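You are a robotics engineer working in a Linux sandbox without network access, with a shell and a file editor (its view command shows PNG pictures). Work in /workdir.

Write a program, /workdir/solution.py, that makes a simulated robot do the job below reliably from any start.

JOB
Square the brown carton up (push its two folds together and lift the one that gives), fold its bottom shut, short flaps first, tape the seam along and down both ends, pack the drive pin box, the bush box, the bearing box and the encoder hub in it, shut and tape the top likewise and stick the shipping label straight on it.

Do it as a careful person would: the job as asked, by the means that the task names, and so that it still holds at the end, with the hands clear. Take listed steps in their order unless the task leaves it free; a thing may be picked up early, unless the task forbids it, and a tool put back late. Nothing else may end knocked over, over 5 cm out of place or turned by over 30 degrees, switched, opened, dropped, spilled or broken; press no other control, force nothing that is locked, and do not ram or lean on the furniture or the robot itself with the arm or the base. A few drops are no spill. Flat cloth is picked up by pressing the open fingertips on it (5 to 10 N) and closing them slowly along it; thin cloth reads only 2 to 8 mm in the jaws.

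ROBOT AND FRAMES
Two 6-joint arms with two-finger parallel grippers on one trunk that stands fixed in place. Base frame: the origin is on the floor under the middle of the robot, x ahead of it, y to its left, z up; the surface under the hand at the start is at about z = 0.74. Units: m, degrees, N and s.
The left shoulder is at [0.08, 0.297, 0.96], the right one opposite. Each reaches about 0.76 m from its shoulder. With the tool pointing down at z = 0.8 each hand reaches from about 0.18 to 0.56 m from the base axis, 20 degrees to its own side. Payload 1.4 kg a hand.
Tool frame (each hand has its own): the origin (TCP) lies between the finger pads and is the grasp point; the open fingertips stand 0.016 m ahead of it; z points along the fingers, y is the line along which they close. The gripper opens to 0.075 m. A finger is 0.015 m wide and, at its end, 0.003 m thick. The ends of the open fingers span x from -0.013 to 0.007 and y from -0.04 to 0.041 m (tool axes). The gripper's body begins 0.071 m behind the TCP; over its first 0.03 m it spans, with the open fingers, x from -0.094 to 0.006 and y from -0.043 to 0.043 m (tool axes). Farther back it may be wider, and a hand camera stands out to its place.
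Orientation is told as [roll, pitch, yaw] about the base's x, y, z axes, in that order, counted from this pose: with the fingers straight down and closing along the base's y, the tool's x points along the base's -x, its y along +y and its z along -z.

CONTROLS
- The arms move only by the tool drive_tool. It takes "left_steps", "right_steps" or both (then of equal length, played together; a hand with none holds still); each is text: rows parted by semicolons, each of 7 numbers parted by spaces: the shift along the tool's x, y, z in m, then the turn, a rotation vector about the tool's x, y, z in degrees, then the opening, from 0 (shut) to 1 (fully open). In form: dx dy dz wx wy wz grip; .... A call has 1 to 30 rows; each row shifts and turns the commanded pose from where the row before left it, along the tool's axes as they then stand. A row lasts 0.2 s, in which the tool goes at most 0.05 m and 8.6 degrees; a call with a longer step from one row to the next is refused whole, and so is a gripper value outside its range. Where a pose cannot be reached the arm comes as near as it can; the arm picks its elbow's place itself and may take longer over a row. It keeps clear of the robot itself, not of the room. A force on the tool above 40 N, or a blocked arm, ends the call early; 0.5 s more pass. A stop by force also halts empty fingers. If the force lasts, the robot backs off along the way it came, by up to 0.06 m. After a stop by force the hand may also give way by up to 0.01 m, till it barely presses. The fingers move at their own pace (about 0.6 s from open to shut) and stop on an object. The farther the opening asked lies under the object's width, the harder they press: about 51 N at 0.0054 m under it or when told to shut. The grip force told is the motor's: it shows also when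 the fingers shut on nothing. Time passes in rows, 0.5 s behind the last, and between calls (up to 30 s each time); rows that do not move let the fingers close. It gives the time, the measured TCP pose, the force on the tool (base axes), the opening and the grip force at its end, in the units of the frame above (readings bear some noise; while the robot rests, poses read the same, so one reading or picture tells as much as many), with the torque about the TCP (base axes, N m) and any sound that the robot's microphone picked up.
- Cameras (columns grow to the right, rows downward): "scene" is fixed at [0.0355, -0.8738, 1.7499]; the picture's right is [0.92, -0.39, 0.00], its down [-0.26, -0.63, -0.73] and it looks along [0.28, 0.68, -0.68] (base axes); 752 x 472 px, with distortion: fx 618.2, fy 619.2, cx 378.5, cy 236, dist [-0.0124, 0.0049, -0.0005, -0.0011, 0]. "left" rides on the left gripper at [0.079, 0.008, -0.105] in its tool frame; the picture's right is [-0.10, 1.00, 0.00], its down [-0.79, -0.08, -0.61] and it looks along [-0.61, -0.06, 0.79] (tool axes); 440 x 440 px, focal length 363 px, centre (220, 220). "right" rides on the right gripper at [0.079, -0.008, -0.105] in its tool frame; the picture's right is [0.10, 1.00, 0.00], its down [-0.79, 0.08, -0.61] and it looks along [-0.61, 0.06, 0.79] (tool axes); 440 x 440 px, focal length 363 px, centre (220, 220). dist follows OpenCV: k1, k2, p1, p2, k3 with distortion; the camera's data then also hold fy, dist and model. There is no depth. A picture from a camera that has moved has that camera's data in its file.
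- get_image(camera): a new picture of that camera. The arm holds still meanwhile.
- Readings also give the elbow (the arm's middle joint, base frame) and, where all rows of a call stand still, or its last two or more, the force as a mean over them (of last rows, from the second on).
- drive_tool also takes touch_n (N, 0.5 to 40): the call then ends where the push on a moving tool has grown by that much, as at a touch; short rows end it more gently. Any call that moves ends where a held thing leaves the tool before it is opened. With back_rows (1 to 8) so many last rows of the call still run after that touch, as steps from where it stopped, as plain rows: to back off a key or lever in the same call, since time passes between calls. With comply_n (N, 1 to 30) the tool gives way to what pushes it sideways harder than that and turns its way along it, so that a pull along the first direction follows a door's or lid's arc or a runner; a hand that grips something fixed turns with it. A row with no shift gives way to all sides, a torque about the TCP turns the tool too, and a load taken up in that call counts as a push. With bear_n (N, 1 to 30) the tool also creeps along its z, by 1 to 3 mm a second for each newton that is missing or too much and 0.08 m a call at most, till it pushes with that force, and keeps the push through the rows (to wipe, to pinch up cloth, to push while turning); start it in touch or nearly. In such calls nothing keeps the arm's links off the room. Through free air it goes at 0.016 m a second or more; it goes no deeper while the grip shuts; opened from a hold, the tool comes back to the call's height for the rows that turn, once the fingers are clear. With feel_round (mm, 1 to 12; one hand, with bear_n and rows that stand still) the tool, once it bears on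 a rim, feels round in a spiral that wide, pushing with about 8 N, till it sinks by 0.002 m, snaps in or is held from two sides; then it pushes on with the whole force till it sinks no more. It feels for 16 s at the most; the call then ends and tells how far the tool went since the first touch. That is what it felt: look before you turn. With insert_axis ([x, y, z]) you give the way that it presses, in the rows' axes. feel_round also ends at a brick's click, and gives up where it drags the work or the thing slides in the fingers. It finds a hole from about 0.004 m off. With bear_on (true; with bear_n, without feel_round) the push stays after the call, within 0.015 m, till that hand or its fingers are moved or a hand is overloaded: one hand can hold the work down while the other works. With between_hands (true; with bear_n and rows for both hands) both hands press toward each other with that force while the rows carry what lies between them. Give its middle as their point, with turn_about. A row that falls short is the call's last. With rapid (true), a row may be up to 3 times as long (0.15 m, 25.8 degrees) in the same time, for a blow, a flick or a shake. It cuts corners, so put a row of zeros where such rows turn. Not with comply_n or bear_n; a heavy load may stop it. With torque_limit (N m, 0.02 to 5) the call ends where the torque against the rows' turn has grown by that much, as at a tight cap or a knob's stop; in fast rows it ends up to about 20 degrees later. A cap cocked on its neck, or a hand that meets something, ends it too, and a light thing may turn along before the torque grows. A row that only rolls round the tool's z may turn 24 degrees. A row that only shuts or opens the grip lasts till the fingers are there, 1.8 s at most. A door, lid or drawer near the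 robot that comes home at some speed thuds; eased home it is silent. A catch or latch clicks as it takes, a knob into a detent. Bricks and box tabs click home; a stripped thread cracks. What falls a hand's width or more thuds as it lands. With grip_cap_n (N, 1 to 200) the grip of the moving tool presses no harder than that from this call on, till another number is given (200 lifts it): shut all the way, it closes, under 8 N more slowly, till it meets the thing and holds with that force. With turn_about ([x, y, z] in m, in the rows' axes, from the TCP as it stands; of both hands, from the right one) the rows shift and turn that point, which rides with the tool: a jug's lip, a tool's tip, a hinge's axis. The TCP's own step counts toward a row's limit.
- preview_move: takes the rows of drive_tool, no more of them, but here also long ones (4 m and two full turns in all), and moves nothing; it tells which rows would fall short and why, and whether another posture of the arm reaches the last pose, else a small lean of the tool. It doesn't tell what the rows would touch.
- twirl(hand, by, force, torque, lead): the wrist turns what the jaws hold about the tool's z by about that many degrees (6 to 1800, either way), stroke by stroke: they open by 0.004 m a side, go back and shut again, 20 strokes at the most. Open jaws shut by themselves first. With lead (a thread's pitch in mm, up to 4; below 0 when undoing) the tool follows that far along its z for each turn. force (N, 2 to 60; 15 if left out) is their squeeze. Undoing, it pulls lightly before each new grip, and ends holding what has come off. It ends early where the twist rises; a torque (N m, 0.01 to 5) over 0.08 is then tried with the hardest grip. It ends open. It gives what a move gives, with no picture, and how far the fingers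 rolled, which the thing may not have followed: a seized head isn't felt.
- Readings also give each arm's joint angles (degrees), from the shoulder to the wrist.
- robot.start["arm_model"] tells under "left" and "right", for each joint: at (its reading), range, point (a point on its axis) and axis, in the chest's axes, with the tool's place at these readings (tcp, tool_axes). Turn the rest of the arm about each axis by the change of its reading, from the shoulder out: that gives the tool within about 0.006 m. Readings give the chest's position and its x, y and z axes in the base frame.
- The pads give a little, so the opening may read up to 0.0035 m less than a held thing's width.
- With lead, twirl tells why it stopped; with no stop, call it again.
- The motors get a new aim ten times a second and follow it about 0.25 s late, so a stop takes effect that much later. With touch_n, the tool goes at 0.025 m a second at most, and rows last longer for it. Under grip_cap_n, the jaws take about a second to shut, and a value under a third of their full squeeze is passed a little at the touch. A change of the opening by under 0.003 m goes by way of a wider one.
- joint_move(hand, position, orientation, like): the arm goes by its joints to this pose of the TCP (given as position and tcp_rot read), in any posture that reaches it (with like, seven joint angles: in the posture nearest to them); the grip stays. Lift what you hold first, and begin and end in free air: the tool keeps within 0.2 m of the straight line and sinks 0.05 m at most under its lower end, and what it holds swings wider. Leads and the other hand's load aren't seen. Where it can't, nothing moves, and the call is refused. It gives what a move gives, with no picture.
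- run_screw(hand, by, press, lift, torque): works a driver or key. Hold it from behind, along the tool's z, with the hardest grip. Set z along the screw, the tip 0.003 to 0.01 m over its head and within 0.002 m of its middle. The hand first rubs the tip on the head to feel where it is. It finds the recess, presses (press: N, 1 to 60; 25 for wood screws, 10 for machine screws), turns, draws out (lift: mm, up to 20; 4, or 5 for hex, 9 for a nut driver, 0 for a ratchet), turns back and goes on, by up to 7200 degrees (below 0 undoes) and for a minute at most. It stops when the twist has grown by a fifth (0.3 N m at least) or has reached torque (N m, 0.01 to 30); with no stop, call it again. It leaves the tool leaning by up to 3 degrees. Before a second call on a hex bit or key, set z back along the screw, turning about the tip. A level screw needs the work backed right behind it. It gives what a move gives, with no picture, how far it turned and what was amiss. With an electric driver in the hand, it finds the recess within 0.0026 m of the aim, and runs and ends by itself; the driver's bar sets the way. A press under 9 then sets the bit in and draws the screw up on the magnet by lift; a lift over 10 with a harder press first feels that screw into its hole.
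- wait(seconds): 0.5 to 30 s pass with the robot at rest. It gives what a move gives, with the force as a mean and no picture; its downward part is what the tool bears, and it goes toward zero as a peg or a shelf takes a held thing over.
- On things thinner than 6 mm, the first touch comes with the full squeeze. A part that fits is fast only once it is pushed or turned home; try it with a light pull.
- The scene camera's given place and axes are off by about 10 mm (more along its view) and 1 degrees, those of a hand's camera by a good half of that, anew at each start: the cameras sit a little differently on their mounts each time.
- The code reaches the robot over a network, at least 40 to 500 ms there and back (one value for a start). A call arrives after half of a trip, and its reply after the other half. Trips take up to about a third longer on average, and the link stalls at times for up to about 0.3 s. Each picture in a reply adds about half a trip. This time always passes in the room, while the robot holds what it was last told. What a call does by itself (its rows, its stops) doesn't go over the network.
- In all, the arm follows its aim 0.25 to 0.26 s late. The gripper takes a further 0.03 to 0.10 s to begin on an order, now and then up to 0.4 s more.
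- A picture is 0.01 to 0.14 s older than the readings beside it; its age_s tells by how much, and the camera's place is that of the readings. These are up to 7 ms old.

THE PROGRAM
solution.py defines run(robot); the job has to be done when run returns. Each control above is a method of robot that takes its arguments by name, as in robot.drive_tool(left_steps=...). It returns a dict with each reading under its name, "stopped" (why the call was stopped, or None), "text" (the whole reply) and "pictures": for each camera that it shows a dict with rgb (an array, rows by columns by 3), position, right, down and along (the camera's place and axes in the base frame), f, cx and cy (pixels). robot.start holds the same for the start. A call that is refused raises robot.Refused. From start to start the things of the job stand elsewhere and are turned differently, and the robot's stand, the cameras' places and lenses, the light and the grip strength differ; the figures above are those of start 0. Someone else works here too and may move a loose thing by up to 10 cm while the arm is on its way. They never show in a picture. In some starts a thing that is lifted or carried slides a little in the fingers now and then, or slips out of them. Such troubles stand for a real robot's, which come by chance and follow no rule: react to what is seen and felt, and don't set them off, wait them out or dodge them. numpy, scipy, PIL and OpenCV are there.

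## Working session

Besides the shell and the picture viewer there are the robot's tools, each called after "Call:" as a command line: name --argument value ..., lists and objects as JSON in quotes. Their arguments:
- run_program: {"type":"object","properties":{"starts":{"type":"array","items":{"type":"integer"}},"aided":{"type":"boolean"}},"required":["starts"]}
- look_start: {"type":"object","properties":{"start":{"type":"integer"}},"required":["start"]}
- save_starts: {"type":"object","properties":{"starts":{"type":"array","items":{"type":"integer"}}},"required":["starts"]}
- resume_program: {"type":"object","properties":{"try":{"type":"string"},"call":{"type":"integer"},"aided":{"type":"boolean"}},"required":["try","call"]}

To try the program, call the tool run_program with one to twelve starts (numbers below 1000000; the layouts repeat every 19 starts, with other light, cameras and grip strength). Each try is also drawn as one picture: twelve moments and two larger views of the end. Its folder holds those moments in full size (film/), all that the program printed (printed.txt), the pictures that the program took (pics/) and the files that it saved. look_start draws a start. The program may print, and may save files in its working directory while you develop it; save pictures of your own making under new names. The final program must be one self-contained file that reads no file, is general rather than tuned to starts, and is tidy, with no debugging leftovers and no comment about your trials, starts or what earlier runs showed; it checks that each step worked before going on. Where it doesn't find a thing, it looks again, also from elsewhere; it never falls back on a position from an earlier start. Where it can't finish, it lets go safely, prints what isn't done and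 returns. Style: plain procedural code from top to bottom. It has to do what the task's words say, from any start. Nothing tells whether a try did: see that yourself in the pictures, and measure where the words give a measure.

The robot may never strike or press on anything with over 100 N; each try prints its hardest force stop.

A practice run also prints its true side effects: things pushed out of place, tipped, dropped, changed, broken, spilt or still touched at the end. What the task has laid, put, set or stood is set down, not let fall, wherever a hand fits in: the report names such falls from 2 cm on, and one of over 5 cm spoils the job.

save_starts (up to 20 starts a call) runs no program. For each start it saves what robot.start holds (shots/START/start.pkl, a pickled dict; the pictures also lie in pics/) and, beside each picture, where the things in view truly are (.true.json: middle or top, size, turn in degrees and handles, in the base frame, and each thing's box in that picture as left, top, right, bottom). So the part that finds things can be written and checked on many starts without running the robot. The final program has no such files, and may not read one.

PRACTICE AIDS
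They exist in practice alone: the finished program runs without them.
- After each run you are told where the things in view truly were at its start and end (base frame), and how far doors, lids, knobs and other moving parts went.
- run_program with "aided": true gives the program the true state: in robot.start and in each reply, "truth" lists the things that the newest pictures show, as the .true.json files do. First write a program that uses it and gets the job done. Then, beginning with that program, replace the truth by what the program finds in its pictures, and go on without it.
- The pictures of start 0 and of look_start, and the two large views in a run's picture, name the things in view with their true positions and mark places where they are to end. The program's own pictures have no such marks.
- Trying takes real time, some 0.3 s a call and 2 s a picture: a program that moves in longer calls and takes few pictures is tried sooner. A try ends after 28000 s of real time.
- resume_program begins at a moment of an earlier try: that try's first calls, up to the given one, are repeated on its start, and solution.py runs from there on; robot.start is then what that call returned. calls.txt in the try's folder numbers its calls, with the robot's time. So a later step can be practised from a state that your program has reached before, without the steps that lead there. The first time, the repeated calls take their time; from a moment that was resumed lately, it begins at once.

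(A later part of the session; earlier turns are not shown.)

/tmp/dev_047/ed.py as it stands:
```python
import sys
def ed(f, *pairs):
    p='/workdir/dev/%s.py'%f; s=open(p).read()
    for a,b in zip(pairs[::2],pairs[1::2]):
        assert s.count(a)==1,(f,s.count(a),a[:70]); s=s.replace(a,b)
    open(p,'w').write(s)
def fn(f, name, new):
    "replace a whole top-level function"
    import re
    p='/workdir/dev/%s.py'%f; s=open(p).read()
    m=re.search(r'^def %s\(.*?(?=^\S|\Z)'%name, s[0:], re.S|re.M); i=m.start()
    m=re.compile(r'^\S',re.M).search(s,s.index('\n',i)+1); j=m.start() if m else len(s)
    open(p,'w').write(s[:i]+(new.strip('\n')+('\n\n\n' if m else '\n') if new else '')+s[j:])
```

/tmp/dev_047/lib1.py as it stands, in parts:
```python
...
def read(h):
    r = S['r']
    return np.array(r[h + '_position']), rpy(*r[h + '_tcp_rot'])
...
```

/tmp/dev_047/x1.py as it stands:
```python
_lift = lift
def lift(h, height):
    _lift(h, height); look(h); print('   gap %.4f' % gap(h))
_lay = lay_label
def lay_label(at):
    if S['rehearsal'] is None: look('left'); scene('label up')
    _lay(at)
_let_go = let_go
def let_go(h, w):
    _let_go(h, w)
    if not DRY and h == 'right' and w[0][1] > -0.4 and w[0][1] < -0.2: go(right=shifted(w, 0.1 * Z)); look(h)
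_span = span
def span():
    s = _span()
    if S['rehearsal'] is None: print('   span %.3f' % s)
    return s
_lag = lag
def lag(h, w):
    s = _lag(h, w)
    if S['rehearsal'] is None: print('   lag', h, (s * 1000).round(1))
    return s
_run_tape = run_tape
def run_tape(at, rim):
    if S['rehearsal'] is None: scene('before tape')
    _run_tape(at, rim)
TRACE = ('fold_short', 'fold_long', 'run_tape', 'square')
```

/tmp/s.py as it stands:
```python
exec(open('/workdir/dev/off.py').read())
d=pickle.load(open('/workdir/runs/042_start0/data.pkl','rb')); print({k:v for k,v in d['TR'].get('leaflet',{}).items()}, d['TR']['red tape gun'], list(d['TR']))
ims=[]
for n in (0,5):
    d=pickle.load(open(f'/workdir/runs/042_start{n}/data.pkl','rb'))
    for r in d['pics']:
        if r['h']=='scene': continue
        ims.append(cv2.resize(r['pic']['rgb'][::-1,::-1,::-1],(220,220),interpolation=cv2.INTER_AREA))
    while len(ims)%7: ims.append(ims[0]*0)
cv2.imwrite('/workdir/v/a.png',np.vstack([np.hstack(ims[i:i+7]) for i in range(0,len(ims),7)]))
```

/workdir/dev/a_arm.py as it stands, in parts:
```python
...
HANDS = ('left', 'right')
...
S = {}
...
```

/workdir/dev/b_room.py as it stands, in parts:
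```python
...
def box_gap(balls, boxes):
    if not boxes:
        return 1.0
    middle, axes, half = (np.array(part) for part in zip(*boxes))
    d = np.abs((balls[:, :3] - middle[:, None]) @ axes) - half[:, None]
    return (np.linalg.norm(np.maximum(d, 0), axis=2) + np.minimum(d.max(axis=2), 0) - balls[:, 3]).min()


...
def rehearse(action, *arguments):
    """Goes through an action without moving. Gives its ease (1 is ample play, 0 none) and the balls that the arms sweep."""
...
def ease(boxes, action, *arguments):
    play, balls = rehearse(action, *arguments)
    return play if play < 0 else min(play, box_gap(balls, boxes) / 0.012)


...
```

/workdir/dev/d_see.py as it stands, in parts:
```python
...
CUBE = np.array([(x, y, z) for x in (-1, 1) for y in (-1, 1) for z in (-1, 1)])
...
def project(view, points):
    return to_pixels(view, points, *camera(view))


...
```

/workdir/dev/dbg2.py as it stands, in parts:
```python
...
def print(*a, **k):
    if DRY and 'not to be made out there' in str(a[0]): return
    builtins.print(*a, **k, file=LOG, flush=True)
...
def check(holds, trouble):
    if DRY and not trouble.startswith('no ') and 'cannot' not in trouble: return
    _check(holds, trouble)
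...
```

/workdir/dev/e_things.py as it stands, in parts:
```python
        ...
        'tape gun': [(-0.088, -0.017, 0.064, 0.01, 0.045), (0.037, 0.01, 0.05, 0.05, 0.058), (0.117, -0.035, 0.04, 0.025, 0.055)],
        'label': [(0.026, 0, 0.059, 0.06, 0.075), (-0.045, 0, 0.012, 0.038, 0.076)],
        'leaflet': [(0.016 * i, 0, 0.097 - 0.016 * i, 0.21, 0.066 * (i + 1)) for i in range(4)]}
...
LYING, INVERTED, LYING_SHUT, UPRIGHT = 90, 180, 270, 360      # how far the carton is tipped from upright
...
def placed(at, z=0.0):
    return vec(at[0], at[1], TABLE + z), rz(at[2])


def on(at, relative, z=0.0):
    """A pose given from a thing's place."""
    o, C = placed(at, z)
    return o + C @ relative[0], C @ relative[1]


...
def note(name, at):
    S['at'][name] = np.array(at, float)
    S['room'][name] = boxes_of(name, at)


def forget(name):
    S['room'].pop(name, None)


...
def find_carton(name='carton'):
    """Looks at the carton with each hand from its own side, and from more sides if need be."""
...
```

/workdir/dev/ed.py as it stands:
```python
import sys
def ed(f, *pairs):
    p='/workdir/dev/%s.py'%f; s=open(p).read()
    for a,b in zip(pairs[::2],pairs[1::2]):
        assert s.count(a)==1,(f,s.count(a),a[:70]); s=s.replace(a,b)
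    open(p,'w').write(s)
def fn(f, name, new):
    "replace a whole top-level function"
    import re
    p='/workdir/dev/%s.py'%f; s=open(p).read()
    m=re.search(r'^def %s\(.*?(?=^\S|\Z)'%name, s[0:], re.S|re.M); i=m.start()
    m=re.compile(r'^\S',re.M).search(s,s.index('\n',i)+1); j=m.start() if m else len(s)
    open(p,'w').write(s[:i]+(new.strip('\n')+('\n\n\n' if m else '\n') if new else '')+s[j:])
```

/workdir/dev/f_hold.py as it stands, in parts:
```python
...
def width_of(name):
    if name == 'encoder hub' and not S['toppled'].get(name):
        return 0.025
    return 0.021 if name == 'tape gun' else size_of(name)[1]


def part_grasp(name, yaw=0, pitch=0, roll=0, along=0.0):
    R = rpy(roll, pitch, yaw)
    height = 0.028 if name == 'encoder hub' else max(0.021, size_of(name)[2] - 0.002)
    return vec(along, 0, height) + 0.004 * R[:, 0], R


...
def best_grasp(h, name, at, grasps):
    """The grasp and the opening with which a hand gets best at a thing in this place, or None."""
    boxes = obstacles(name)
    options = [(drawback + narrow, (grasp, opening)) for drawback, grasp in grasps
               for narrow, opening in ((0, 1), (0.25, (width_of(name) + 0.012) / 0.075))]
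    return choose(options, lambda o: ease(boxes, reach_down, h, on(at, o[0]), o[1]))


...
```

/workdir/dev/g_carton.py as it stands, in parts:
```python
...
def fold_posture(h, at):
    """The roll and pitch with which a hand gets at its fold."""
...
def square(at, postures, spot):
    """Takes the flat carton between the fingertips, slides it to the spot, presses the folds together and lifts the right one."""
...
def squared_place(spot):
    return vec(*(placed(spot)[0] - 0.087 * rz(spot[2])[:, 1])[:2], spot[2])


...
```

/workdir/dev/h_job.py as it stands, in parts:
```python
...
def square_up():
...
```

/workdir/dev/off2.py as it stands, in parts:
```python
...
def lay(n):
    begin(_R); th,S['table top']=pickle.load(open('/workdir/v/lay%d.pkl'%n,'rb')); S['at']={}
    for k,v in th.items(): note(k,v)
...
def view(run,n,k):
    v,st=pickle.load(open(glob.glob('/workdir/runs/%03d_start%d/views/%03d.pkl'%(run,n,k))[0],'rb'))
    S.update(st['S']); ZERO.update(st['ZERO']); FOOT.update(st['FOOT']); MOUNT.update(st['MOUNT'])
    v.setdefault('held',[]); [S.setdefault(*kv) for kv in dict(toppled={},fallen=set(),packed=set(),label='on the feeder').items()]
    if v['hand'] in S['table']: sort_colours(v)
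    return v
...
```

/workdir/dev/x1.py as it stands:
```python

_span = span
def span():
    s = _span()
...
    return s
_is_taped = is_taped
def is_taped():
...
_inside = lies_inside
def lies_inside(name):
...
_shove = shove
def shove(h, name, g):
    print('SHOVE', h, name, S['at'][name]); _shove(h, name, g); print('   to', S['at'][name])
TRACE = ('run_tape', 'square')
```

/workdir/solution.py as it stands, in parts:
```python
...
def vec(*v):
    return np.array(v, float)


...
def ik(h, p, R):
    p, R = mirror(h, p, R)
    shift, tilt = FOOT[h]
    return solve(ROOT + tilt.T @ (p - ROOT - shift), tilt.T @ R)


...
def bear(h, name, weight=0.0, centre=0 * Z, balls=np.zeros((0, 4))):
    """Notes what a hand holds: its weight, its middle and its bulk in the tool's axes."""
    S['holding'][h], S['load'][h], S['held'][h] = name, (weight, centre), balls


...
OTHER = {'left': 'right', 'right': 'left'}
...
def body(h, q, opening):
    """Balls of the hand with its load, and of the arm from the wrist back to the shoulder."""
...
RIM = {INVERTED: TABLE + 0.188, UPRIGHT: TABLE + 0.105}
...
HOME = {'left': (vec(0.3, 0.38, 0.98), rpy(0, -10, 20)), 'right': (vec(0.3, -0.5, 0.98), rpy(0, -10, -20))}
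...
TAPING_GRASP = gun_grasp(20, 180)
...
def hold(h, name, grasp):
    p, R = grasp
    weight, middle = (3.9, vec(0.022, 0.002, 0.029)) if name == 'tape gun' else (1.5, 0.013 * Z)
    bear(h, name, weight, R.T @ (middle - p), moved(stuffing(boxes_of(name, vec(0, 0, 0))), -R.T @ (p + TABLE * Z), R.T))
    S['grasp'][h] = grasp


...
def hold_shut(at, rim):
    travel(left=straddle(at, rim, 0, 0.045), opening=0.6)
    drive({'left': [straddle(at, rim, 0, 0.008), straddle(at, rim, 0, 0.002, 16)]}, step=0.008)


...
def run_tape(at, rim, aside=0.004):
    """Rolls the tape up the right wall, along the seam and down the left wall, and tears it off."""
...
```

```bash
cd /workdir; cat > /tmp/w3.py <<'EOF'
exec(open('/workdir/dev/off2.py').read())
lay(3); forget('flat carton'); h='left'; name='drive pin box'; at=S['at'][name]
res=[]
for yaw in (0,180):
  for p in (-15,-30,-45,-60):
    for roll in (-25,-14,0,14,25):
      for along in (0,0.022):
        g=part_grasp(name,yaw,p,roll,along); w=on(at,g)
        e=ease([],reach_down,h,w,0.72)
        if e<0.2: continue
        pl,balls=rehearse(reach_down,h,w,0.72)
        gaps=[box_gap(b[None],S['room']['label']) for b in balls]; i=int(np.argmin(gaps))
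        res.append((round(gaps[i],4),round(e,2),yaw,p,roll,along,balls[i].round(3)))
for r in sorted(res,key=lambda r:-r[0])[:14]: print(r)
EOF
OMP_NUM_THREADS=1 timeout 250 python3 /tmp/w3.py; ls runs/*start3 -d
```

```text
(np.float64(0.0003), 1, 180, -45, -14, 0.022, array([0.584, 0.241, 0.756, 0.001]))
(np.float64(0.0003), 1, 180, -60, -14, 0.022, array([0.587, 0.241, 0.792, 0.001]))
(np.float64(-0.0005), 1, 180, -15, -25, 0.022, array([0.577, 0.24 , 0.8  , 0.001]))
(np.float64(-0.0005), 1, 180, -30, -25, 0, array([0.6  , 0.24 , 0.763, 0.001]))
(np.float64(-0.0005), 1, 180, -30, -25, 0.022, array([0.578, 0.24 , 0.763, 0.001]))
(np.float64(-0.0005), 1, 180, -45, -25, 0, array([0.601, 0.24 , 0.796, 0.001]))
(np.float64(-0.0005), 1, 180, -45, -25, 0.022, array([0.579, 0.24 , 0.796, 0.001]))
(np.float64(-0.0005), 1, 180, -60, -25, 0, array([0.603, 0.24 , 0.76 , 0.001]))
(np.float64(-0.0005), 1, 180, -60, -25, 0.022, array([0.581, 0.24 , 0.76 , 0.001]))
(np.float64(-0.0015), 1, 180, -15, -14, 0.022, array([0.566, 0.24 , 0.804, 0.001]))
(np.float64(-0.0015), 1, 180, -30, -14, 0.022, array([0.557, 0.24 , 0.798, 0.001]))
(np.float64(-0.0015), 1, 180, -60, -14, 0, array([0.568, 0.24 , 0.78 , 0.001]))
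(np.float64(-0.003), 1, 180, -60, 0, 0.022, array([0.568, 0.238, 0.803, 0.001]))
(np.float64(-0.0035), 1, 180, -45, 0, 0.022, array([0.597, 0.237, 0.813, 0.001]))
runs/042_start3
```

```bash
cd /workdir; cat > /tmp/w4.py <<'EOF'
exec(open('/workdir/dev/off2.py').read())
ims=[]
for k in range(0,19):
    try: v=view(47,9,k)
    except Exception as e: print(k,e); continue
    if k==0: continue
    v2=view(47,9,30)
    at=S['at']['label']; p=project(v,np.array([placed(at,0.04)[0]]))[0]
    if 40<p[0]<400 and 40<p[1]<330:
        im=cv2.resize(v['rgb'].astype(np.uint8),None,fx=2,fy=2,interpolation=cv2.INTER_CUBIC)
        m,C,hf=S['room']['label'][0]
        pts=project(v,m+(CUBE*hf)@C.T)*2
        for i in range(8):
            for j in range(i):
                if (CUBE[i]!=CUBE[j]).sum()==1: cv2.line(im,tuple(pts[i].astype(int)),tuple(pts[j].astype(int)),(255,255,0),1)
        x,y=(p*2).astype(int); im=cv2.copyMakeBorder(im,200,200,200,200,0)[y:y+400,x:x+400]; ims.append(im)
print(len(ims))
cv2.imwrite('/workdir/v/a.png',np.hstack(ims[:4])[:,:,::-1])
EOF
OMP_NUM_THREADS=1 timeout 250 python3 /tmp/w4.py
```

```text
5
```

View /workdir/v/a.png

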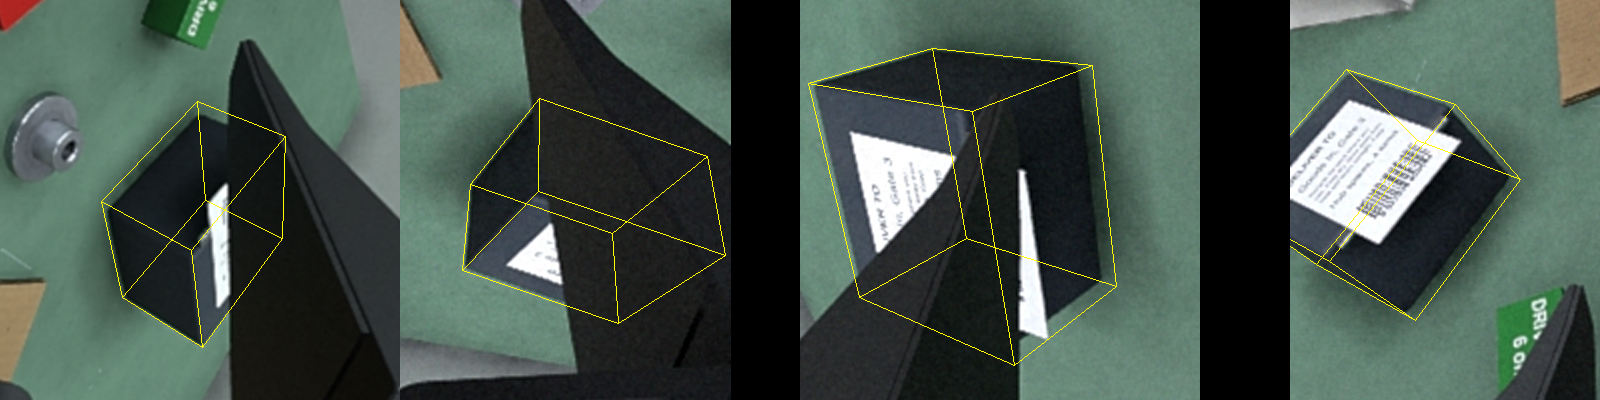

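```bash
cd /workdir; cat > /tmp/e1.py <<'EOF'
exec(open('/workdir/dev/ed.py').read())
ed('e_things', "(0.026, 0, 0.059, 0.06, 0.075)", "(0.026, 0, 0.058, 0.058, 0.075)")
ed('f_hold', "for narrow, opening in ((0, 1), (0.25, (width_of(name) + 0.012) / 0.075))]",
 "for narrow, opening in ((0, 1), (0.25, (width_of(name) + 0.012) / 0.075), (0.6, (width_of(name) + 0.008) / 0.075))]")
EOF
python3 /tmp/e1.py; ./B dev/dbg2.py dev/x1.py; time ./DD 3 7 15 18
```

```text
3 PLAN 3s work [ 0.428 -0.175 30.   ] aside [ 0.38 -0.28 12.  ] spot [ 0.38  -0.105  5.   ] park [ 0.38 -0.62 35.  ] flat [ 0.475 -0.065  0.   ] clear ['encoder hub']
HIT reach_down:1204 {'left encoder hub': 0}
HIT reach_down:1204 {'left drive pin box': -1}
7 PLAN 30s work [ 0.414 -0.205 26.   ] aside [ 0.38 -0.28 12.  ] spot [ 0.335 -0.13   5.   ] park [ 0.35 -0.65 35.  ] flat [  0.335  -0.154 -11.   ] clear []
HIT run_tape:1596 {'arms': 0}
HIT run_tape:1596 {'arms': -1}
HIT run_tape:1596 {'arms': -3}
HIT run_tape:1596 {'arms': -4}
HIT run_tape:1596 {'arms': -4}
HIT run_tape:1596 {'arms': -5}
HIT run_tape:1599 {'arms': -7}
SHOVE left bearing box [  0.194   0.076 -55.   ]
HIT shove:1250 {'left bearing box': -8}
15 PLAN 11s work [ 0.421 -0.19  30.   ] aside [ 0.38 -0.28 12.  ] spot [ 0.335 -0.13   5.   ] park [ 0.35 -0.65 35.  ] flat [ 0.347 -0.217 30.   ] clear ['bush box', 'bearing box']
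18 PLAN 16s work [ 0.421 -0.175 30.   ] aside [ 0.38 -0.28 12.  ] spot [ 0.335 -0.205 -5.   ] park [ 0.41 -0.68 25.  ] flat [  0.434  -0.199 -23.   ] clear ['encoder hub']
real	2m35.831s
user	4m32.883s
sys	0m1.048s
```

```bash
cd /workdir; sed -n '1596p;1599p' solution.py; grep -n "arms" dry.py | head; cat > /tmp/w7.py <<'EOF'
exec(open('/workdir/dev/off2.py').read())
lay(7)
def test(at):
    global imagine
    old=imagine; out=[]
    def im(paths,grips):
        loc=[f.name+':%d'%f.lineno for f in traceback.extract_stack() if f.filename in('g_carton',) and f.name not in('roll','<lambda>')]
        for h,path in paths.items():
            for w in path:
                o=OTHER[h]
                a=np.vstack(body(h,ik(h,*w[:2]),grips[h])); b=np.vstack(body(o,ik(o,*S['goal'][o]),S['grip'][o]))
                d=cdist(a[:,:3],b[:,:3])-a[:,3:]-b[:,3]; i,j=np.unravel_index(d.argmin(),d.shape)
                out.append((round(d.min(),4),loc[-1:],h,int(i),len(a),int(j),len(b)))
            S['goal'][h], S['grip'][h] = path[-1][:2], grips[h]
    imagine=im
    def act():
        for rim in RIM.values():
            hold_shut(at,rim); hold('right','tape gun',TAPING_GRASP); run_tape(at,rim); bear('right',None); S['goal']['right']=HOME['right']
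    rehearse(act); imagine=old
    print(at,sorted(out)[:3])
for at in ((0.428,-0.175,30),(0.414,-0.205,26),(0.414,-0.205,30),(0.414,-0.19,26),(0.421,-0.19,30)): test(vec(*at))
EOF
OMP_NUM_THREADS=1 timeout 250 python3 /tmp/w7.py
```

```text
        roll(0.004, (s, 0.009, 40, 0, 0.8))
    roll(0.005, (s + 0.006, -0.002, 39), (s + 0.006, -0.014, 38))
[ 0.428 -0.175 30.   ] [(np.float64(-0.0419), ['hold_shut:178'], 'left', 78, 94, 78, 94), (np.float64(-0.0387), ['hold_shut:178'], 'left', 78, 94, 78, 94), (np.float64(-0.0308), ['hold_shut:177'], 'left', 78, 94, 79, 94)]
[ 0.414 -0.205 26.   ] [(np.float64(-0.0569), ['hold_shut:178'], 'left', 78, 94, 79, 94), (np.float64(-0.0522), ['hold_shut:178'], 'left', 78, 94, 79, 94), (np.float64(-0.0478), ['hold_shut:177'], 'left', 78, 94, 79, 94)]
[ 0.414 -0.205 30.   ] [(np.float64(-0.053), ['hold_shut:178'], 'left', 78, 94, 79, 94), (np.float64(-0.0491), ['hold_shut:178'], 'left', 78, 94, 79, 94), (np.float64(-0.045), ['hold_shut:177'], 'left', 78, 94, 80, 94)]
[ 0.414 -0.19  26.   ] [(np.float64(-0.0452), ['hold_shut:178'], 'left', 78, 94, 79, 94), (np.float64(-0.044), ['hold_shut:178'], 'left', 78, 94, 78, 94), (np.float64(-0.039), ['hold_shut:177'], 'left', 78, 94, 79, 94)]
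[ 0.421 -0.19  30.   ] [(np.float64(-0.0487), ['hold_shut:178'], 'left', 78, 94, 79, 94), (np.float64(-0.0454), ['hold_shut:178'], 'left', 78, 94, 79, 94), (np.float64(-0.0415), ['hold_shut:177'], 'left', 78, 94, 79, 94)]
```

```bash
cd /workdir; sed -i "s/^    def act():/    def act():\n        S['goal']['right']=HOME['right']/; s/print(at,sorted(out)\[:3\])/print(at,sorted(out)[:2])/" /tmp/w7.py; OMP_NUM_THREADS=1 timeout 250 python3 /tmp/w7.py; grep -n "arms" -B8 -A3 dev/x1.py dev/dbg2.py dry.py dev/dry*.py 2>/dev/null | head -60
```

```text
[ 0.428 -0.175 30.   ] [(np.float64(0.0182), ['run_tape:255'], 'right', 78, 214, 85, 94), (np.float64(0.0193), ['run_tape:253'], 'right', 78, 214, 85, 94)]
[ 0.414 -0.205 26.   ] [(np.float64(0.0115), ['run_tape:255'], 'right', 78, 214, 85, 94), (np.float64(0.0115), ['run_tape:262'], 'right', 12, 214, 81, 94)]
[ 0.414 -0.205 30.   ] [(np.float64(0.0265), ['run_tape:262'], 'right', 105, 214, 77, 94), (np.float64(0.0265), ['run_tape:262'], 'right', 105, 214, 77, 94)]
[ 0.414 -0.19  26.   ] [(np.float64(0.008), ['run_tape:262'], 'right', 12, 214, 81, 94), (np.float64(0.0092), ['run_tape:255'], 'right', 78, 214, 85, 94)]
[ 0.421 -0.19  30.   ] [(np.float64(0.0234), ['run_tape:255'], 'right', 78, 214, 85, 94), (np.float64(0.0249), ['run_tape:253'], 'right', 78, 214, 85, 94)]
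dev/dbg2.py-31-def scene(tag=''):
dev/dbg2.py-32-    if not DRY and S['rehearsal'] is None: S['robot'].get_image(camera='scene'); print('   scene', tag, angles())
dev/dbg2.py-33-def check_clear(paths, grips):
dev/dbg2.py-34-    worst = {}
dev/dbg2.py-35-    for k in range(len(list(paths.values())[0])):
dev/dbg2.py-36-        Q = {h: ik(h, *(paths[h][k] if h in paths else S['goal'][h])[:2]) for h in HANDS}
dev/dbg2.py-37-        if any(q is None for q in Q.values()): continue
dev/dbg2.py-38-        B = {h: body(h, Q[h], (grips or {}).get(h, S['grip'][h])) for h in HANDS}; A = {h: np.vstack(B[h]) for h in HANDS}
dev/dbg2.py:39:        g = {'arms': ball_gap(A['left'], A['right']) - 0.012}
dev/dbg2.py-40-        for h in paths:
dev/dbg2.py-41-            g[h + ' self'] = own_gap(*B[h]) - 0.003
dev/dbg2.py-42-            g[h + ' table'] = (A[h][:, 2] - A[h][:, 3]).min() - TABLE + 0.005
```

```bash
cd /workdir; cat > /tmp/e1.py <<'EOF'
exec(open('/workdir/dev/ed.py').read())
fn('h_job','square_up','''def square_up():
    find_carton('flat carton')
    flat = S['at']['flat carton']
    square(flat, {h: fold_posture(h, flat) for h in HANDS}, S['spot'])
    forget('flat carton')
    S.update(tipped=LYING, leaning=15)
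    note('carton', [*squared_place(S['spot']), 81] + [0] * 8)
    try:
        find_carton()
        check(S['at']['carton'][3] > 65, 'the carton does not stay square')
    except Failed:
        forget('carton')
        note('flat carton', S['spot'])
        raise
''')
EOF
python3 /tmp/e1.py; ./B dev/dbg2.py dev/x1.py; cat dev/dbg2.py dev/x1.py; ./DD 17 9
```

```text
import builtins, pickle, threading, os, time, glob, traceback
np.set_printoptions(precision=3, suppress=True, linewidth=200)
LOG = open('log.txt', 'w'); DRY = 'runs_dry' in os.getcwd(); TR = {}; NEW = {}; VIEWS = []
def print(*a, **k):
    if DRY and 'not to be made out there' in str(a[0]): return
    builtins.print(*a, **k, file=LOG, flush=True)
WATCH = 3600
def _dog():
    t0 = time.time()
    while time.time() - t0 < WATCH: threading.Event().wait(2)
    print('WATCHDOG'); os._exit(3)
threading.Thread(target=_dog, daemon=True).start()
class Tap:
    def __init__(s, robot): s.r = robot; s.n = 0; s.start = robot.start; s.Refused = robot.Refused
    def __getattr__(s, k):
        f = getattr(s.r, k)
        def g(*a, **kw):
            s.n += 1; r = f(*a, **kw)
            if not DRY and (r['time_s'] > 1900 or r['time_s'] > S.get('since', 0) + 520): raise RuntimeError('too long')
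            if k == 'get_image':
                NEW.clear(); NEW.update({t['name'].replace('brown carton ', ''): t for t in r.get('truth') or []}); TR.update(NEW)
            ex = [l for l in r['text'].split('\n') if l and not l.startswith(('stops so far', 'left_', 'right_', 'chest', 'time_s', 'left joints', 'right joints'))]
            if ex and k != 'get_image': print('  >> call', s.n, where(), ' | '.join(ex)[:160])
            return r
        return g
def where():
    return [f.name + ':%d' % f.lineno for f in traceback.extract_stack() if f.name not in ('drive', 'go', 'both', 'check_clear', 'g', 'where', 'travel', 'roll', 'look', 'grip', 'pause', '<lambda>') and 'solution' in f.filename][-1]
def angles():
    f = lambda n: '%.0f' % (TR[n]['now'] + 0.0) if n in TR else '?'
    return 'wall %s bot %s top %s' % (f('left wall'), *(','.join(f(w + ' %s flap' % e) for w in ('left', 'right', 'front', 'back')) for e in ('bottom', 'top')))
def scene(tag=''):
    if not DRY and S['rehearsal'] is None: S['robot'].get_image(camera='scene'); print('   scene', tag, angles())
def check_clear(paths, grips):
    worst = {}
    for k in range(len(list(paths.values())[0])):
        Q = {h: ik(h, *(paths[h][k] if h in paths else S['goal'][h])[:2]) for h in HANDS}
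        if any(q is None for q in Q.values()): continue
        B = {h: body(h, Q[h], (grips or {}).get(h, S['grip'][h])) for h in HANDS}; A = {h: np.vstack(B[h]) for h in HANDS}
        g = {'arms': ball_gap(A['left'], A['right']) - 0.012}
        for h in paths:
            g[h + ' self'] = own_gap(*B[h]) - 0.003
            g[h + ' table'] = (A[h][:, 2] - A[h][:, 3]).min() - TABLE + 0.005
            for n, boxes in S['room'].items():
                if 'carton' not in n and not (n == 'label' and 'peel' in where()): g[h + ' ' + n] = box_gap(A[h], boxes)
        for n, v in g.items():
            if v < worst.get(n, 0): worst[n] = v
    if worst: print('HIT', where(), {n: int(v * 1000) for n, v in worst.items()})
_drive = drive
def drive(paths, *a, **k):
    if S['rehearsal'] is None:
        for h, ps in paths.items():
            m = [margin(h, *p[:2]) for p in ps]
            if min(m) < 3: print('MARGIN', where(), h, ik(h, *ps[int(np.argmin(m))][:2]))
        if DRY: check_clear(paths, a[0] if a else k.get('grips'))
    _drive(paths, *a, **k)
    if S['rehearsal'] is None and not DRY and any(f.name in TRACE for f in traceback.extract_stack()) and not any(f.name in ('travel', 'meet_creases') for f in traceback.extract_stack()):
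        now = ()
        print('     ', where(), 'c%d' % S['robot'].n, *now, 'F', *(np.round(S['reply'][h + '_ft_force']).astype(int).tolist() for h in HANDS))
TRACE = ()
_look = look
def look(h):
    if DRY: return dict(hand=h, rgb=np.zeros((440, 440, 3), np.uint8), colour=np.zeros((440, 440), np.uint8), light=np.ones((440, 440)), f=363, centre=vec(220, 220), joints=joints(h))
    v = _look(h); v['n'] = len(VIEWS); VIEWS.append(1); os.makedirs('views', exist_ok=True)
    pickle.dump((dict({k: v[k] for k in ('hand', 'rgb', 'f', 'centre', 'gap', 'joints', 'n', 'held')}, truth=dict(NEW), t=S['reply']['time_s'], at=where()), state()), open('views/%03d.pkl' % v['n'], 'wb'))
    return v
def state():
    return dict(S={k: v for k, v in S.items() if k not in ('robot', 'zone', 'reply')}, ZERO=ZERO, FOOT=FOOT, MOUNT=MOUNT)
def true_place(name):
    k, a = {'flat carton': ('brown carton', 90), 'carton': ('brown carton', 90), 'tape gun': ('red tape gun', 0), 'label': ('shipping label', 90)}.get(name, (name, 0))
    if k not in TR: return None
    c = TR[k]['centre']
    if name == 'carton' and 'left wall' in TR and 'right wall' in TR: c = (np.array(TR['left wall']['centre']) + TR['right wall']['centre']) / 2
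    return vec(c[0], c[1], TR[k]['yaw'] + a)
_locate = locate
def locate(name, views):
    if DRY: return True
    before = S['at'].get(name); ok = _locate(name, views); at = S['at'].get(name); t = true_place(name)
    if before is not None:
        print('   see', name, [v['n'] for v in views][:6], 'ok' if ok else 'NO', at[:3], 'moved (%.0f,%.0f,%.0f)' % tuple((at - before)[:3] * (1000, 1000, 1)), '' if t is None else 'err (%.0f,%.0f,%.0f)' % (*(at[:2] - t[:2]) * 1000, wrap(at[2] - t[2], 90) * ('hub' not in name)),
              '%d/%d' % agreement(views, shape_of(name, at)), '%.3f' % misfit(views, shape_of(name, at)) if 'carton' in name else '', *((at[3:].round().astype(int).tolist(), angles()) if name == 'carton' else ()))
    return ok
def still_there(name='carton', hands=HANDS):
    if S['rehearsal'] is None and not DRY:
        views = [look(h) for h in hands]; t = true_place(name); at = S['at'][name]
        print('   still', [v['n'] for v in views], '%.3f' % misfit(views, shape_of(name, at)), 'err (%.0f,%.0f,%.0f)' % (*(at[:2] - t[:2]) * 1000, wrap(at[2] - t[2], 90)))
        check(misfit(views, shape_of(name, at)) < 0.2, 'the carton is not where it was')
_check = check
def check(holds, trouble):
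    if DRY and not trouble.startswith('no ') and 'cannot' not in trouble: return
    _check(holds, trouble)
_plan = plan
def plan():
    t = time.process_time(); _plan(); print('PLAN %.0fs' % (time.process_time() - t), *('%s %s' % (k, S[k]) for k in ('work', 'aside', 'spot', 'park')), 'flat', S['at']['flat carton'], 'clear', [n for n in PARTS if in_the_way(n, S['at'][n])])
if DRY:
    def survey():
        th, S['table top'] = pickle.load(open('/workdir/v/lay%s.pkl' % os.environ['LAY'], 'rb')); S['at'] = {}; S['tippings'] = [LYING]
        for k, v in th.items(): note(k, v)
    JOB[0] = ('find', survey)
_attempt = attempt
def attempt(step, *a, **k):
    top = any(step is j[1] and tuple(a) == tuple(j[2:]) for j in JOB) and 'mend' not in k
    if top and S.get('skip', 0) > 0: S['skip'] -= 1; return
    print('==', step.__name__, *a, 't%.0f cpu%.0f call %d' % (S['reply']['time_s'], time.process_time(), S['robot'].n))
    if DRY: k['tries'] = 1
    if top: S['since'] = S['reply']['time_s']
    r = _attempt(step, *a, **k)
    if top and not DRY:
        S['done'] = S.get('done', 0) + 1; pause()
        pickle.dump(dict(state(), zone=S.get('zone'), TR=TR, n=S['robot'].n, t=S['reply']['time_s'], p=S['reply']['right_position']), open('ck_%02d.pkl' % S['done'], 'wb')); print('   ck', S['done'], 'call', S['robot'].n)
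    if top and S.get('done', 0) >= STOP: raise Failed('stop')
    return r
STOP = 99
_begin = begin
def begin(robot):
    _begin(Tap(robot))
    if robot.start['time_s'] > 0.01:
        ds = [(pickle.load(open(f, 'rb')), f) for f in sorted(glob.glob('../*/ck_[0-9]*.pkl'), key=os.path.getmtime, reverse=True)]
        d, f = min(ds, key=lambda d: round(abs(d[0]['t'] - robot.start['time_s']) + 100 * norm(np.subtract(d[0]['p'], robot.start['right_position'])), 2))
        S.update(d['S'], zone=d['zone'], skip=d['S']['done']); TR.update(d['TR']); ZERO.update(d['ZERO']); FOOT.update(d['FOOT']); MOUNT.update(d['MOUNT']); S['robot'].n = d['n']; print('RESUME', f, d['t'], robot.start['time_s'])
_run = run
def run(robot):
    try: _run(robot)
    except Exception: print(traceback.format_exc(limit=-5))
    print('END t%.0f cpu%.0f' % (S['reply']['time_s'], time.process_time()))

_span = span
def span():
    s = _span()
    if S['rehearsal'] is None and not DRY: print('   span %.3f' % s)
    return s
_is_taped = is_taped
def is_taped():
    r = _is_taped(); DRY or print('   taped', r, 'view', len(VIEWS) - 1); return r
_inside = lies_inside
def lies_inside(name):
    r = _inside(name); DRY or print('   inside', name, r, 'view', len(VIEWS) - 1); return r
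_shove = shove
def shove(h, name, g):
    print('SHOVE', h, name, S['at'][name]); _shove(h, name, g); print('   to', S['at'][name])
TRACE = ('run_tape', 'square')
17 PLAN 4s work [ 0.428 -0.175 30.   ] aside [ 0.38 -0.28 12.  ] spot [ 0.365 -0.105  5.   ] park [ 0.35 -0.62 35.  ] flat [ 0.411 -0.102  4.   ] clear []
9 PLAN 49s work [ 0.428 -0.19  30.   ] aside [ 0.38 -0.28 12.  ] spot [ 0.38  -0.105  5.   ] park [ 0.38 -0.62 35.  ] flat [ 0.458 -0.188 18.   ] clear ['bush box', 'bearing box', 'encoder hub']
HIT reach_down:1204 {'left encoder hub': 0}
HIT reach_down:1204 {'left encoder hub': 0}
```

```bash
cd /workdir; ls runs | tail -4; rm -rf /tmp/dev_048; cp -r dev /tmp/dev_048; tail -3 solution.py
```

```text
047_start16
047_start17
047_start6
047_start9
def shove(h, name, g):
    print('SHOVE', h, name, S['at'][name]); _shove(h, name, g); print('   to', S['at'][name])
TRACE = ('run_tape', 'square')
```

Call:
run_program --starts '[0,1,3,4,5,7,8,12,13,15,17,18]' --aided true

```text
start 0: the program ran to its end; ended at 7 s after 4 calls; force stops 0; side effects: none; picture: runs/048_start0/film.png
truly, at the start (base frame, m): brown carton middle [0.345, -0.048, 0.742], turned -71.0 degrees; drive pin box middle [0.302, 0.175, 0.755], turned -6.0 degrees; brown carton inside top [0.303, -0.063, 0.828], turned -71.0 degrees; bush box middle [0.252, 0.314, 0.755], turned -110.0 degrees; bearing box middle [0.332, 0.352, 0.75], turned -7.0 degrees; encoder hub middle [0.418, 0.201, 0.753], turned -116.0 degrees; shipping label middle [0.508, 0.146, 0.815], turned -85.0 degrees; brown carton left bottom flap middle [0.249, -0.045, 0.749], turned to 0.0 degrees (shut 90.0, open 0.0); brown carton left wall middle [0.334, -0.015, 0.749], turned to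 2.0 degrees (shut 90.0, open 0.0); brown carton front bottom flap middle [0.257, -0.079, 0.742], turned to 0.0 degrees (shut 90.0, open 0.0); brown carton left top flap middle [0.419, 0.014, 0.749], turned to 0.0 degrees (shut 90.0, open 0.0); brown carton front top flap middle [0.434, -0.017, 0.742], turned to 0.0 degrees (shut 90.0, open 0.0); brown carton back bottom flap middle [0.313, -0.24, 0.752], turned to 0.0 degrees (shut 90.0, open 0.0); brown carton back wall middle [0.401, -0.209, 0.752], turned to 178.0 degrees (shut 90.0, open 0.0); label feeder middle [0.533, 0.148, 0.777], turned -85.0 degrees; brown carton right bottom flap middle [0.328, -0.272, 0.745], turned to -0.0 degrees (shut 90.0, open 0.0)
truly, at the end (base frame, m): brown carton middle [0.345, -0.048, 0.742], turned -71.0 degrees; drive pin box middle [0.302, 0.175, 0.755], turned -6.0 degrees; brown carton inside top [0.303, -0.063, 0.828], turned -71.0 degrees; bush box middle [0.252, 0.314, 0.755], turned -110.0 degrees; bearing box middle [0.332, 0.352, 0.75], turned -7.0 degrees; encoder hub middle [0.418, 0.201, 0.753], turned -116.0 degrees; shipping label middle [0.508, 0.146, 0.815], turned -85.0 degrees; brown carton left bottom flap middle [0.249, -0.045, 0.749], turned to 0.0 degrees (shut 90.0, open 0.0); label feeder middle [0.533, 0.148, 0.777], turned -85.0 degrees; brown carton left wall middle [0.334, -0.015, 0.749], turned to 2.0 degrees (shut 90.0, open 0.0); brown carton front bottom flap middle [0.257, -0.079, 0.742], turned to 0.0 degrees (shut 90.0, open 0.0); brown carton left top flap middle [0.419, 0.014, 0.749], turned to 0.0 degrees (shut 90.0, open 0.0); brown carton front top flap middle [0.434, -0.017, 0.742], turned to 0.0 degrees (shut 90.0, open 0.0);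 brown carton back bottom flap middle [0.313, -0.24, 0.752], turned to 0.0 degrees (shut 90.0, open 0.0); brown carton back wall middle [0.401, -0.209, 0.752], turned to 178.0 degrees (shut 90.0, open 0.0)
truly, parts that move: brown carton left bottom flap turns from 90 (shut) to 0 (open) degrees: 0 at the start, 0 to 0 on the way, 0 at the end; brown carton left wall turns from 90 (shut) to 0 (open) degrees: 2 at the start, 2 to 2 on the way, 2 at the end; brown carton front bottom flap turns from 90 (shut) to 0 (open) degrees: 0 at the start, 0 to 0 on the way, 0 at the end; brown carton left top flap turns from 90 (shut) to 0 (open) degrees: 0 at the start, 0 to 0 on the way, 0 at the end; brown carton front top flap turns from 90 (shut) to 0 (open) degrees: 0 at the start, 0 to 0 on the way, 0 at the end; brown carton back bottom flap turns from 90 (shut) to 0 (open) degrees: 0 at the start, 0 to 0 on the way, 0 at the end; brown carton back wall turns from 90 (shut) to 0 (open) degrees: 178 at the start, 178 to 178 on the way, 178 at the end; brown carton right bottom flap turns from 90 (shut) to 0 (open) degrees: -0 at the start, -0 to -0 on the way, -0 at the end

start 1: the program ran to its end; ended at 9 s after 4 calls; force stops 0; side effects: none; picture: runs/048_start1/film.png
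truly, at the start (base frame, m): brown carton middle [0.339, -0.113, 0.742], turned -86.0 degrees; drive pin box middle [0.28, 0.28, 0.755], turned -60.0 degrees; brown carton inside top [0.295, -0.116, 0.828], turned -86.0 degrees; bush box middle [0.232, 0.178, 0.755], turned -13.0 degrees; bearing box middle [0.343, 0.168, 0.75], turned -177.0 degrees; encoder hub middle [0.298, 0.072, 0.753], turned 71.0 degrees; shipping label middle [0.482, 0.074, 0.815], turned -103.0 degrees; brown carton left bottom flap middle [0.247, -0.084, 0.749], turned to 0.0 degrees (shut 90.0, open 0.0); brown carton front bottom flap middle [0.245, -0.12, 0.742], turned to 0.0 degrees (shut 90.0, open 0.0); brown carton left wall middle [0.337, -0.078, 0.749], turned to 2.0 degrees (shut 90.0, open 0.0); brown carton left top flap middle [0.426, -0.072, 0.749], turned to 0.0 degrees (shut 90.0, open 0.0); label feeder middle [0.508, 0.068, 0.777], turned -103.0 degrees; brown carton front top flap middle [0.433, -0.107, 0.742], turned to 0.0 degrees (shut 90.0, open 0.0); brown carton back bottom flap middle [0.257, -0.289, 0.752], turned to 0.0 degrees (shut 90.0, open 0.0); brown carton back wall middle [0.35, -0.283, 0.752], turned to 178.0 degrees (shut 90.0, open 0.0); brown carton right bottom flap middle [0.263, -0.324, 0.745], turned to -0.0 degrees (shut 90.0, open 0.0)
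truly, at the end (base frame, m): brown carton middle [0.339, -0.113, 0.742], turned -86.0 degrees; drive pin box middle [0.28, 0.28, 0.755], turned -60.0 degrees; brown carton inside top [0.295, -0.116, 0.828], turned -86.0 degrees; bush box middle [0.232, 0.178, 0.755], turned -13.0 degrees; bearing box middle [0.343, 0.168, 0.75], turned -177.0 degrees; encoder hub middle [0.298, 0.072, 0.753], turned 71.0 degrees; shipping label middle [0.482, 0.074, 0.815], turned -103.0 degrees; brown carton left bottom flap middle [0.247, -0.084, 0.749], turned to 0.0 degrees (shut 90.0, open 0.0); brown carton left wall middle [0.337, -0.078, 0.749], turned to 2.0 degrees (shut 90.0, open 0.0); brown carton front bottom flap middle [0.245, -0.12, 0.742], turned to 0.0 degrees (shut 90.0, open 0.0); brown carton left top flap middle [0.426, -0.072, 0.749], turned to 0.0 degrees (shut 90.0, open 0.0); brown carton front top flap middle [0.433, -0.107, 0.742], turned to 0.0 degrees (shut 90.0, open 0.0); label feeder middle [0.508, 0.068, 0.777], turned -103.0 degrees
truly, parts that move: brown carton left bottom flap turns from 90 (shut) to 0 (open) degrees: 0 at the start, 0 to 0 on the way, 0 at the end; brown carton front bottom flap turns from 90 (shut) to 0 (open) degrees: 0 at the start, 0 to 0 on the way, 0 at the end; brown carton left wall turns from 90 (shut) to 0 (open) degrees: 2 at the start, 2 to 2 on the way, 2 at the end; brown carton left top flap turns from 90 (shut) to 0 (open) degrees: 0 at the start, 0 to 0 on the way, 0 at the end; brown carton front top flap turns from 90 (shut) to 0 (open) degrees: 0 at the start, 0 to 0 on the way, 0 at the end; brown carton back bottom flap turns from 90 (shut) to 0 (open) degrees: 0 at the start, 0 to 0 on the way, 0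 at the end; brown carton back wall turns from 90 (shut) to 0 (open) degrees: 178 at the start, 178 to 178 on the way, 178 at the end; brown carton right bottom flap turns from 90 (shut) to 0 (open) degrees: -0 at the start, -0 to -0 on the way, -0 at the end

start 3: the program ran to its end; ended at 7 s after 4 calls; force stops 0; side effects: none; picture: runs/048_start3/film.png
truly, at the start (base frame, m): drive pin box middle [0.607, 0.274, 0.755], turned 180.0 degrees; brown carton inside top [0.43, -0.065, 0.828], turned -90.0 degrees; bush box middle [0.414, 0.202, 0.755], turned 102.0 degrees; bearing box middle [0.325, 0.144, 0.75], turned -97.0 degrees; encoder hub middle [0.513, 0.11, 0.753], turned 0.0 degrees; shipping label middle [0.59, 0.18, 0.815], turned -90.0 degrees; brown carton front bottom flap middle [0.381, -0.065, 0.742], turned to 0.0 degrees (shut 90.0, open 0.0); brown carton left bottom flap middle [0.385, -0.03, 0.749], turned to 0.0 degrees (shut 90.0, open 0.0); brown carton back bottom flap middle [0.381, -0.235, 0.752], turned to 0.0 degrees (shut 90.0, open 0.0); brown carton left wall middle [0.475, -0.03, 0.749], turned to 2.0 degrees (shut 90.0, open 0.0); brown carton right bottom flap middle [0.385, -0.27, 0.745], turned to -0.0 degrees (shut 90.0, open 0.0); brown carton back wall middle [0.475, -0.235, 0.752], turned to 178.0 degrees (shut 90.0, open 0.0); brown carton right wall middle [0.475, -0.27, 0.745], turned to 2.0 degrees (shut 90.0, open 0.0); brown carton left top flap middle [0.565, -0.03, 0.749], turned to 0.0 degrees (shut 90.0, open 0.0); brown carton front top flap middle [0.569, -0.065, 0.742], turned to 0.0 degrees (shut 90.0, open 0.0); brown carton back top flap middle [0.569, -0.235, 0.752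], turned to 0.0 degrees (shut 90.0, open 0.0)
truly, at the end (base frame, m): drive pin box middle [0.607, 0.274, 0.755], turned 180.0 degrees; brown carton inside top [0.43, -0.065, 0.828], turned -90.0 degrees; bush box middle [0.414, 0.202, 0.755], turned 102.0 degrees; bearing box middle [0.325, 0.144, 0.75], turned -97.0 degrees; encoder hub middle [0.513, 0.11, 0.753], turned 0.0 degrees; shipping label middle [0.59, 0.18, 0.815], turned -90.0 degrees; brown carton left bottom flap middle [0.385, -0.03, 0.749], turned to 0.0 degrees (shut 90.0, open 0.0); brown carton front bottom flap middle [0.381, -0.065, 0.742], turned to 0.0 degrees (shut 90.0, open 0.0); label feeder middle [0.616, 0.18, 0.777], turned -90.0 degrees; brown carton left wall middle [0.475, -0.03, 0.749], turned to 2.0 degrees (shut 90.0, open 0.0); brown carton back bottom flap middle [0.381, -0.235, 0.752], turned to 0.0 degrees (shut 90.0, open 0.0)
truly, parts that move: brown carton front bottom flap turns from 90 (shut) to 0 (open) degrees: 0 at the start, 0 to 0 on the way, 0 at the end; brown carton left bottom flap turns from 90 (shut) to 0 (open) degrees: 0 at the start, 0 to 0 on the way, 0 at the end; brown carton back bottom flap turns from 90 (shut) to 0 (open) degrees: 0 at the start, 0 to 0 on the way, 0 at the end; brown carton left wall turns from 90 (shut) to 0 (open) degrees: 2 at the start, 2 to 2 on the way, 2 at the end; brown carton right bottom flap turns from 90 (shut) to 0 (open) degrees: -0 at the start, -0 to -0 on the way, -0 at the end; brown carton back wall turns from 90 (shut) to 0 (open) degrees: 178 at the start, 178 to 178 on the way, 178 at the end; brown carton right wall turns from 90 (shut) to 0 (open) degrees: 2 at the start, 2 to 2 on the way, 2 at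 the end; brown carton left top flap turns from 90 (shut) to 0 (open) degrees: 0 at the start, 0 to 0 on the way, 0 at the end

start 4: the program ran to its end; ended at 7 s after 4 calls; force stops 0; side effects: none; picture: runs/048_start4/film.png
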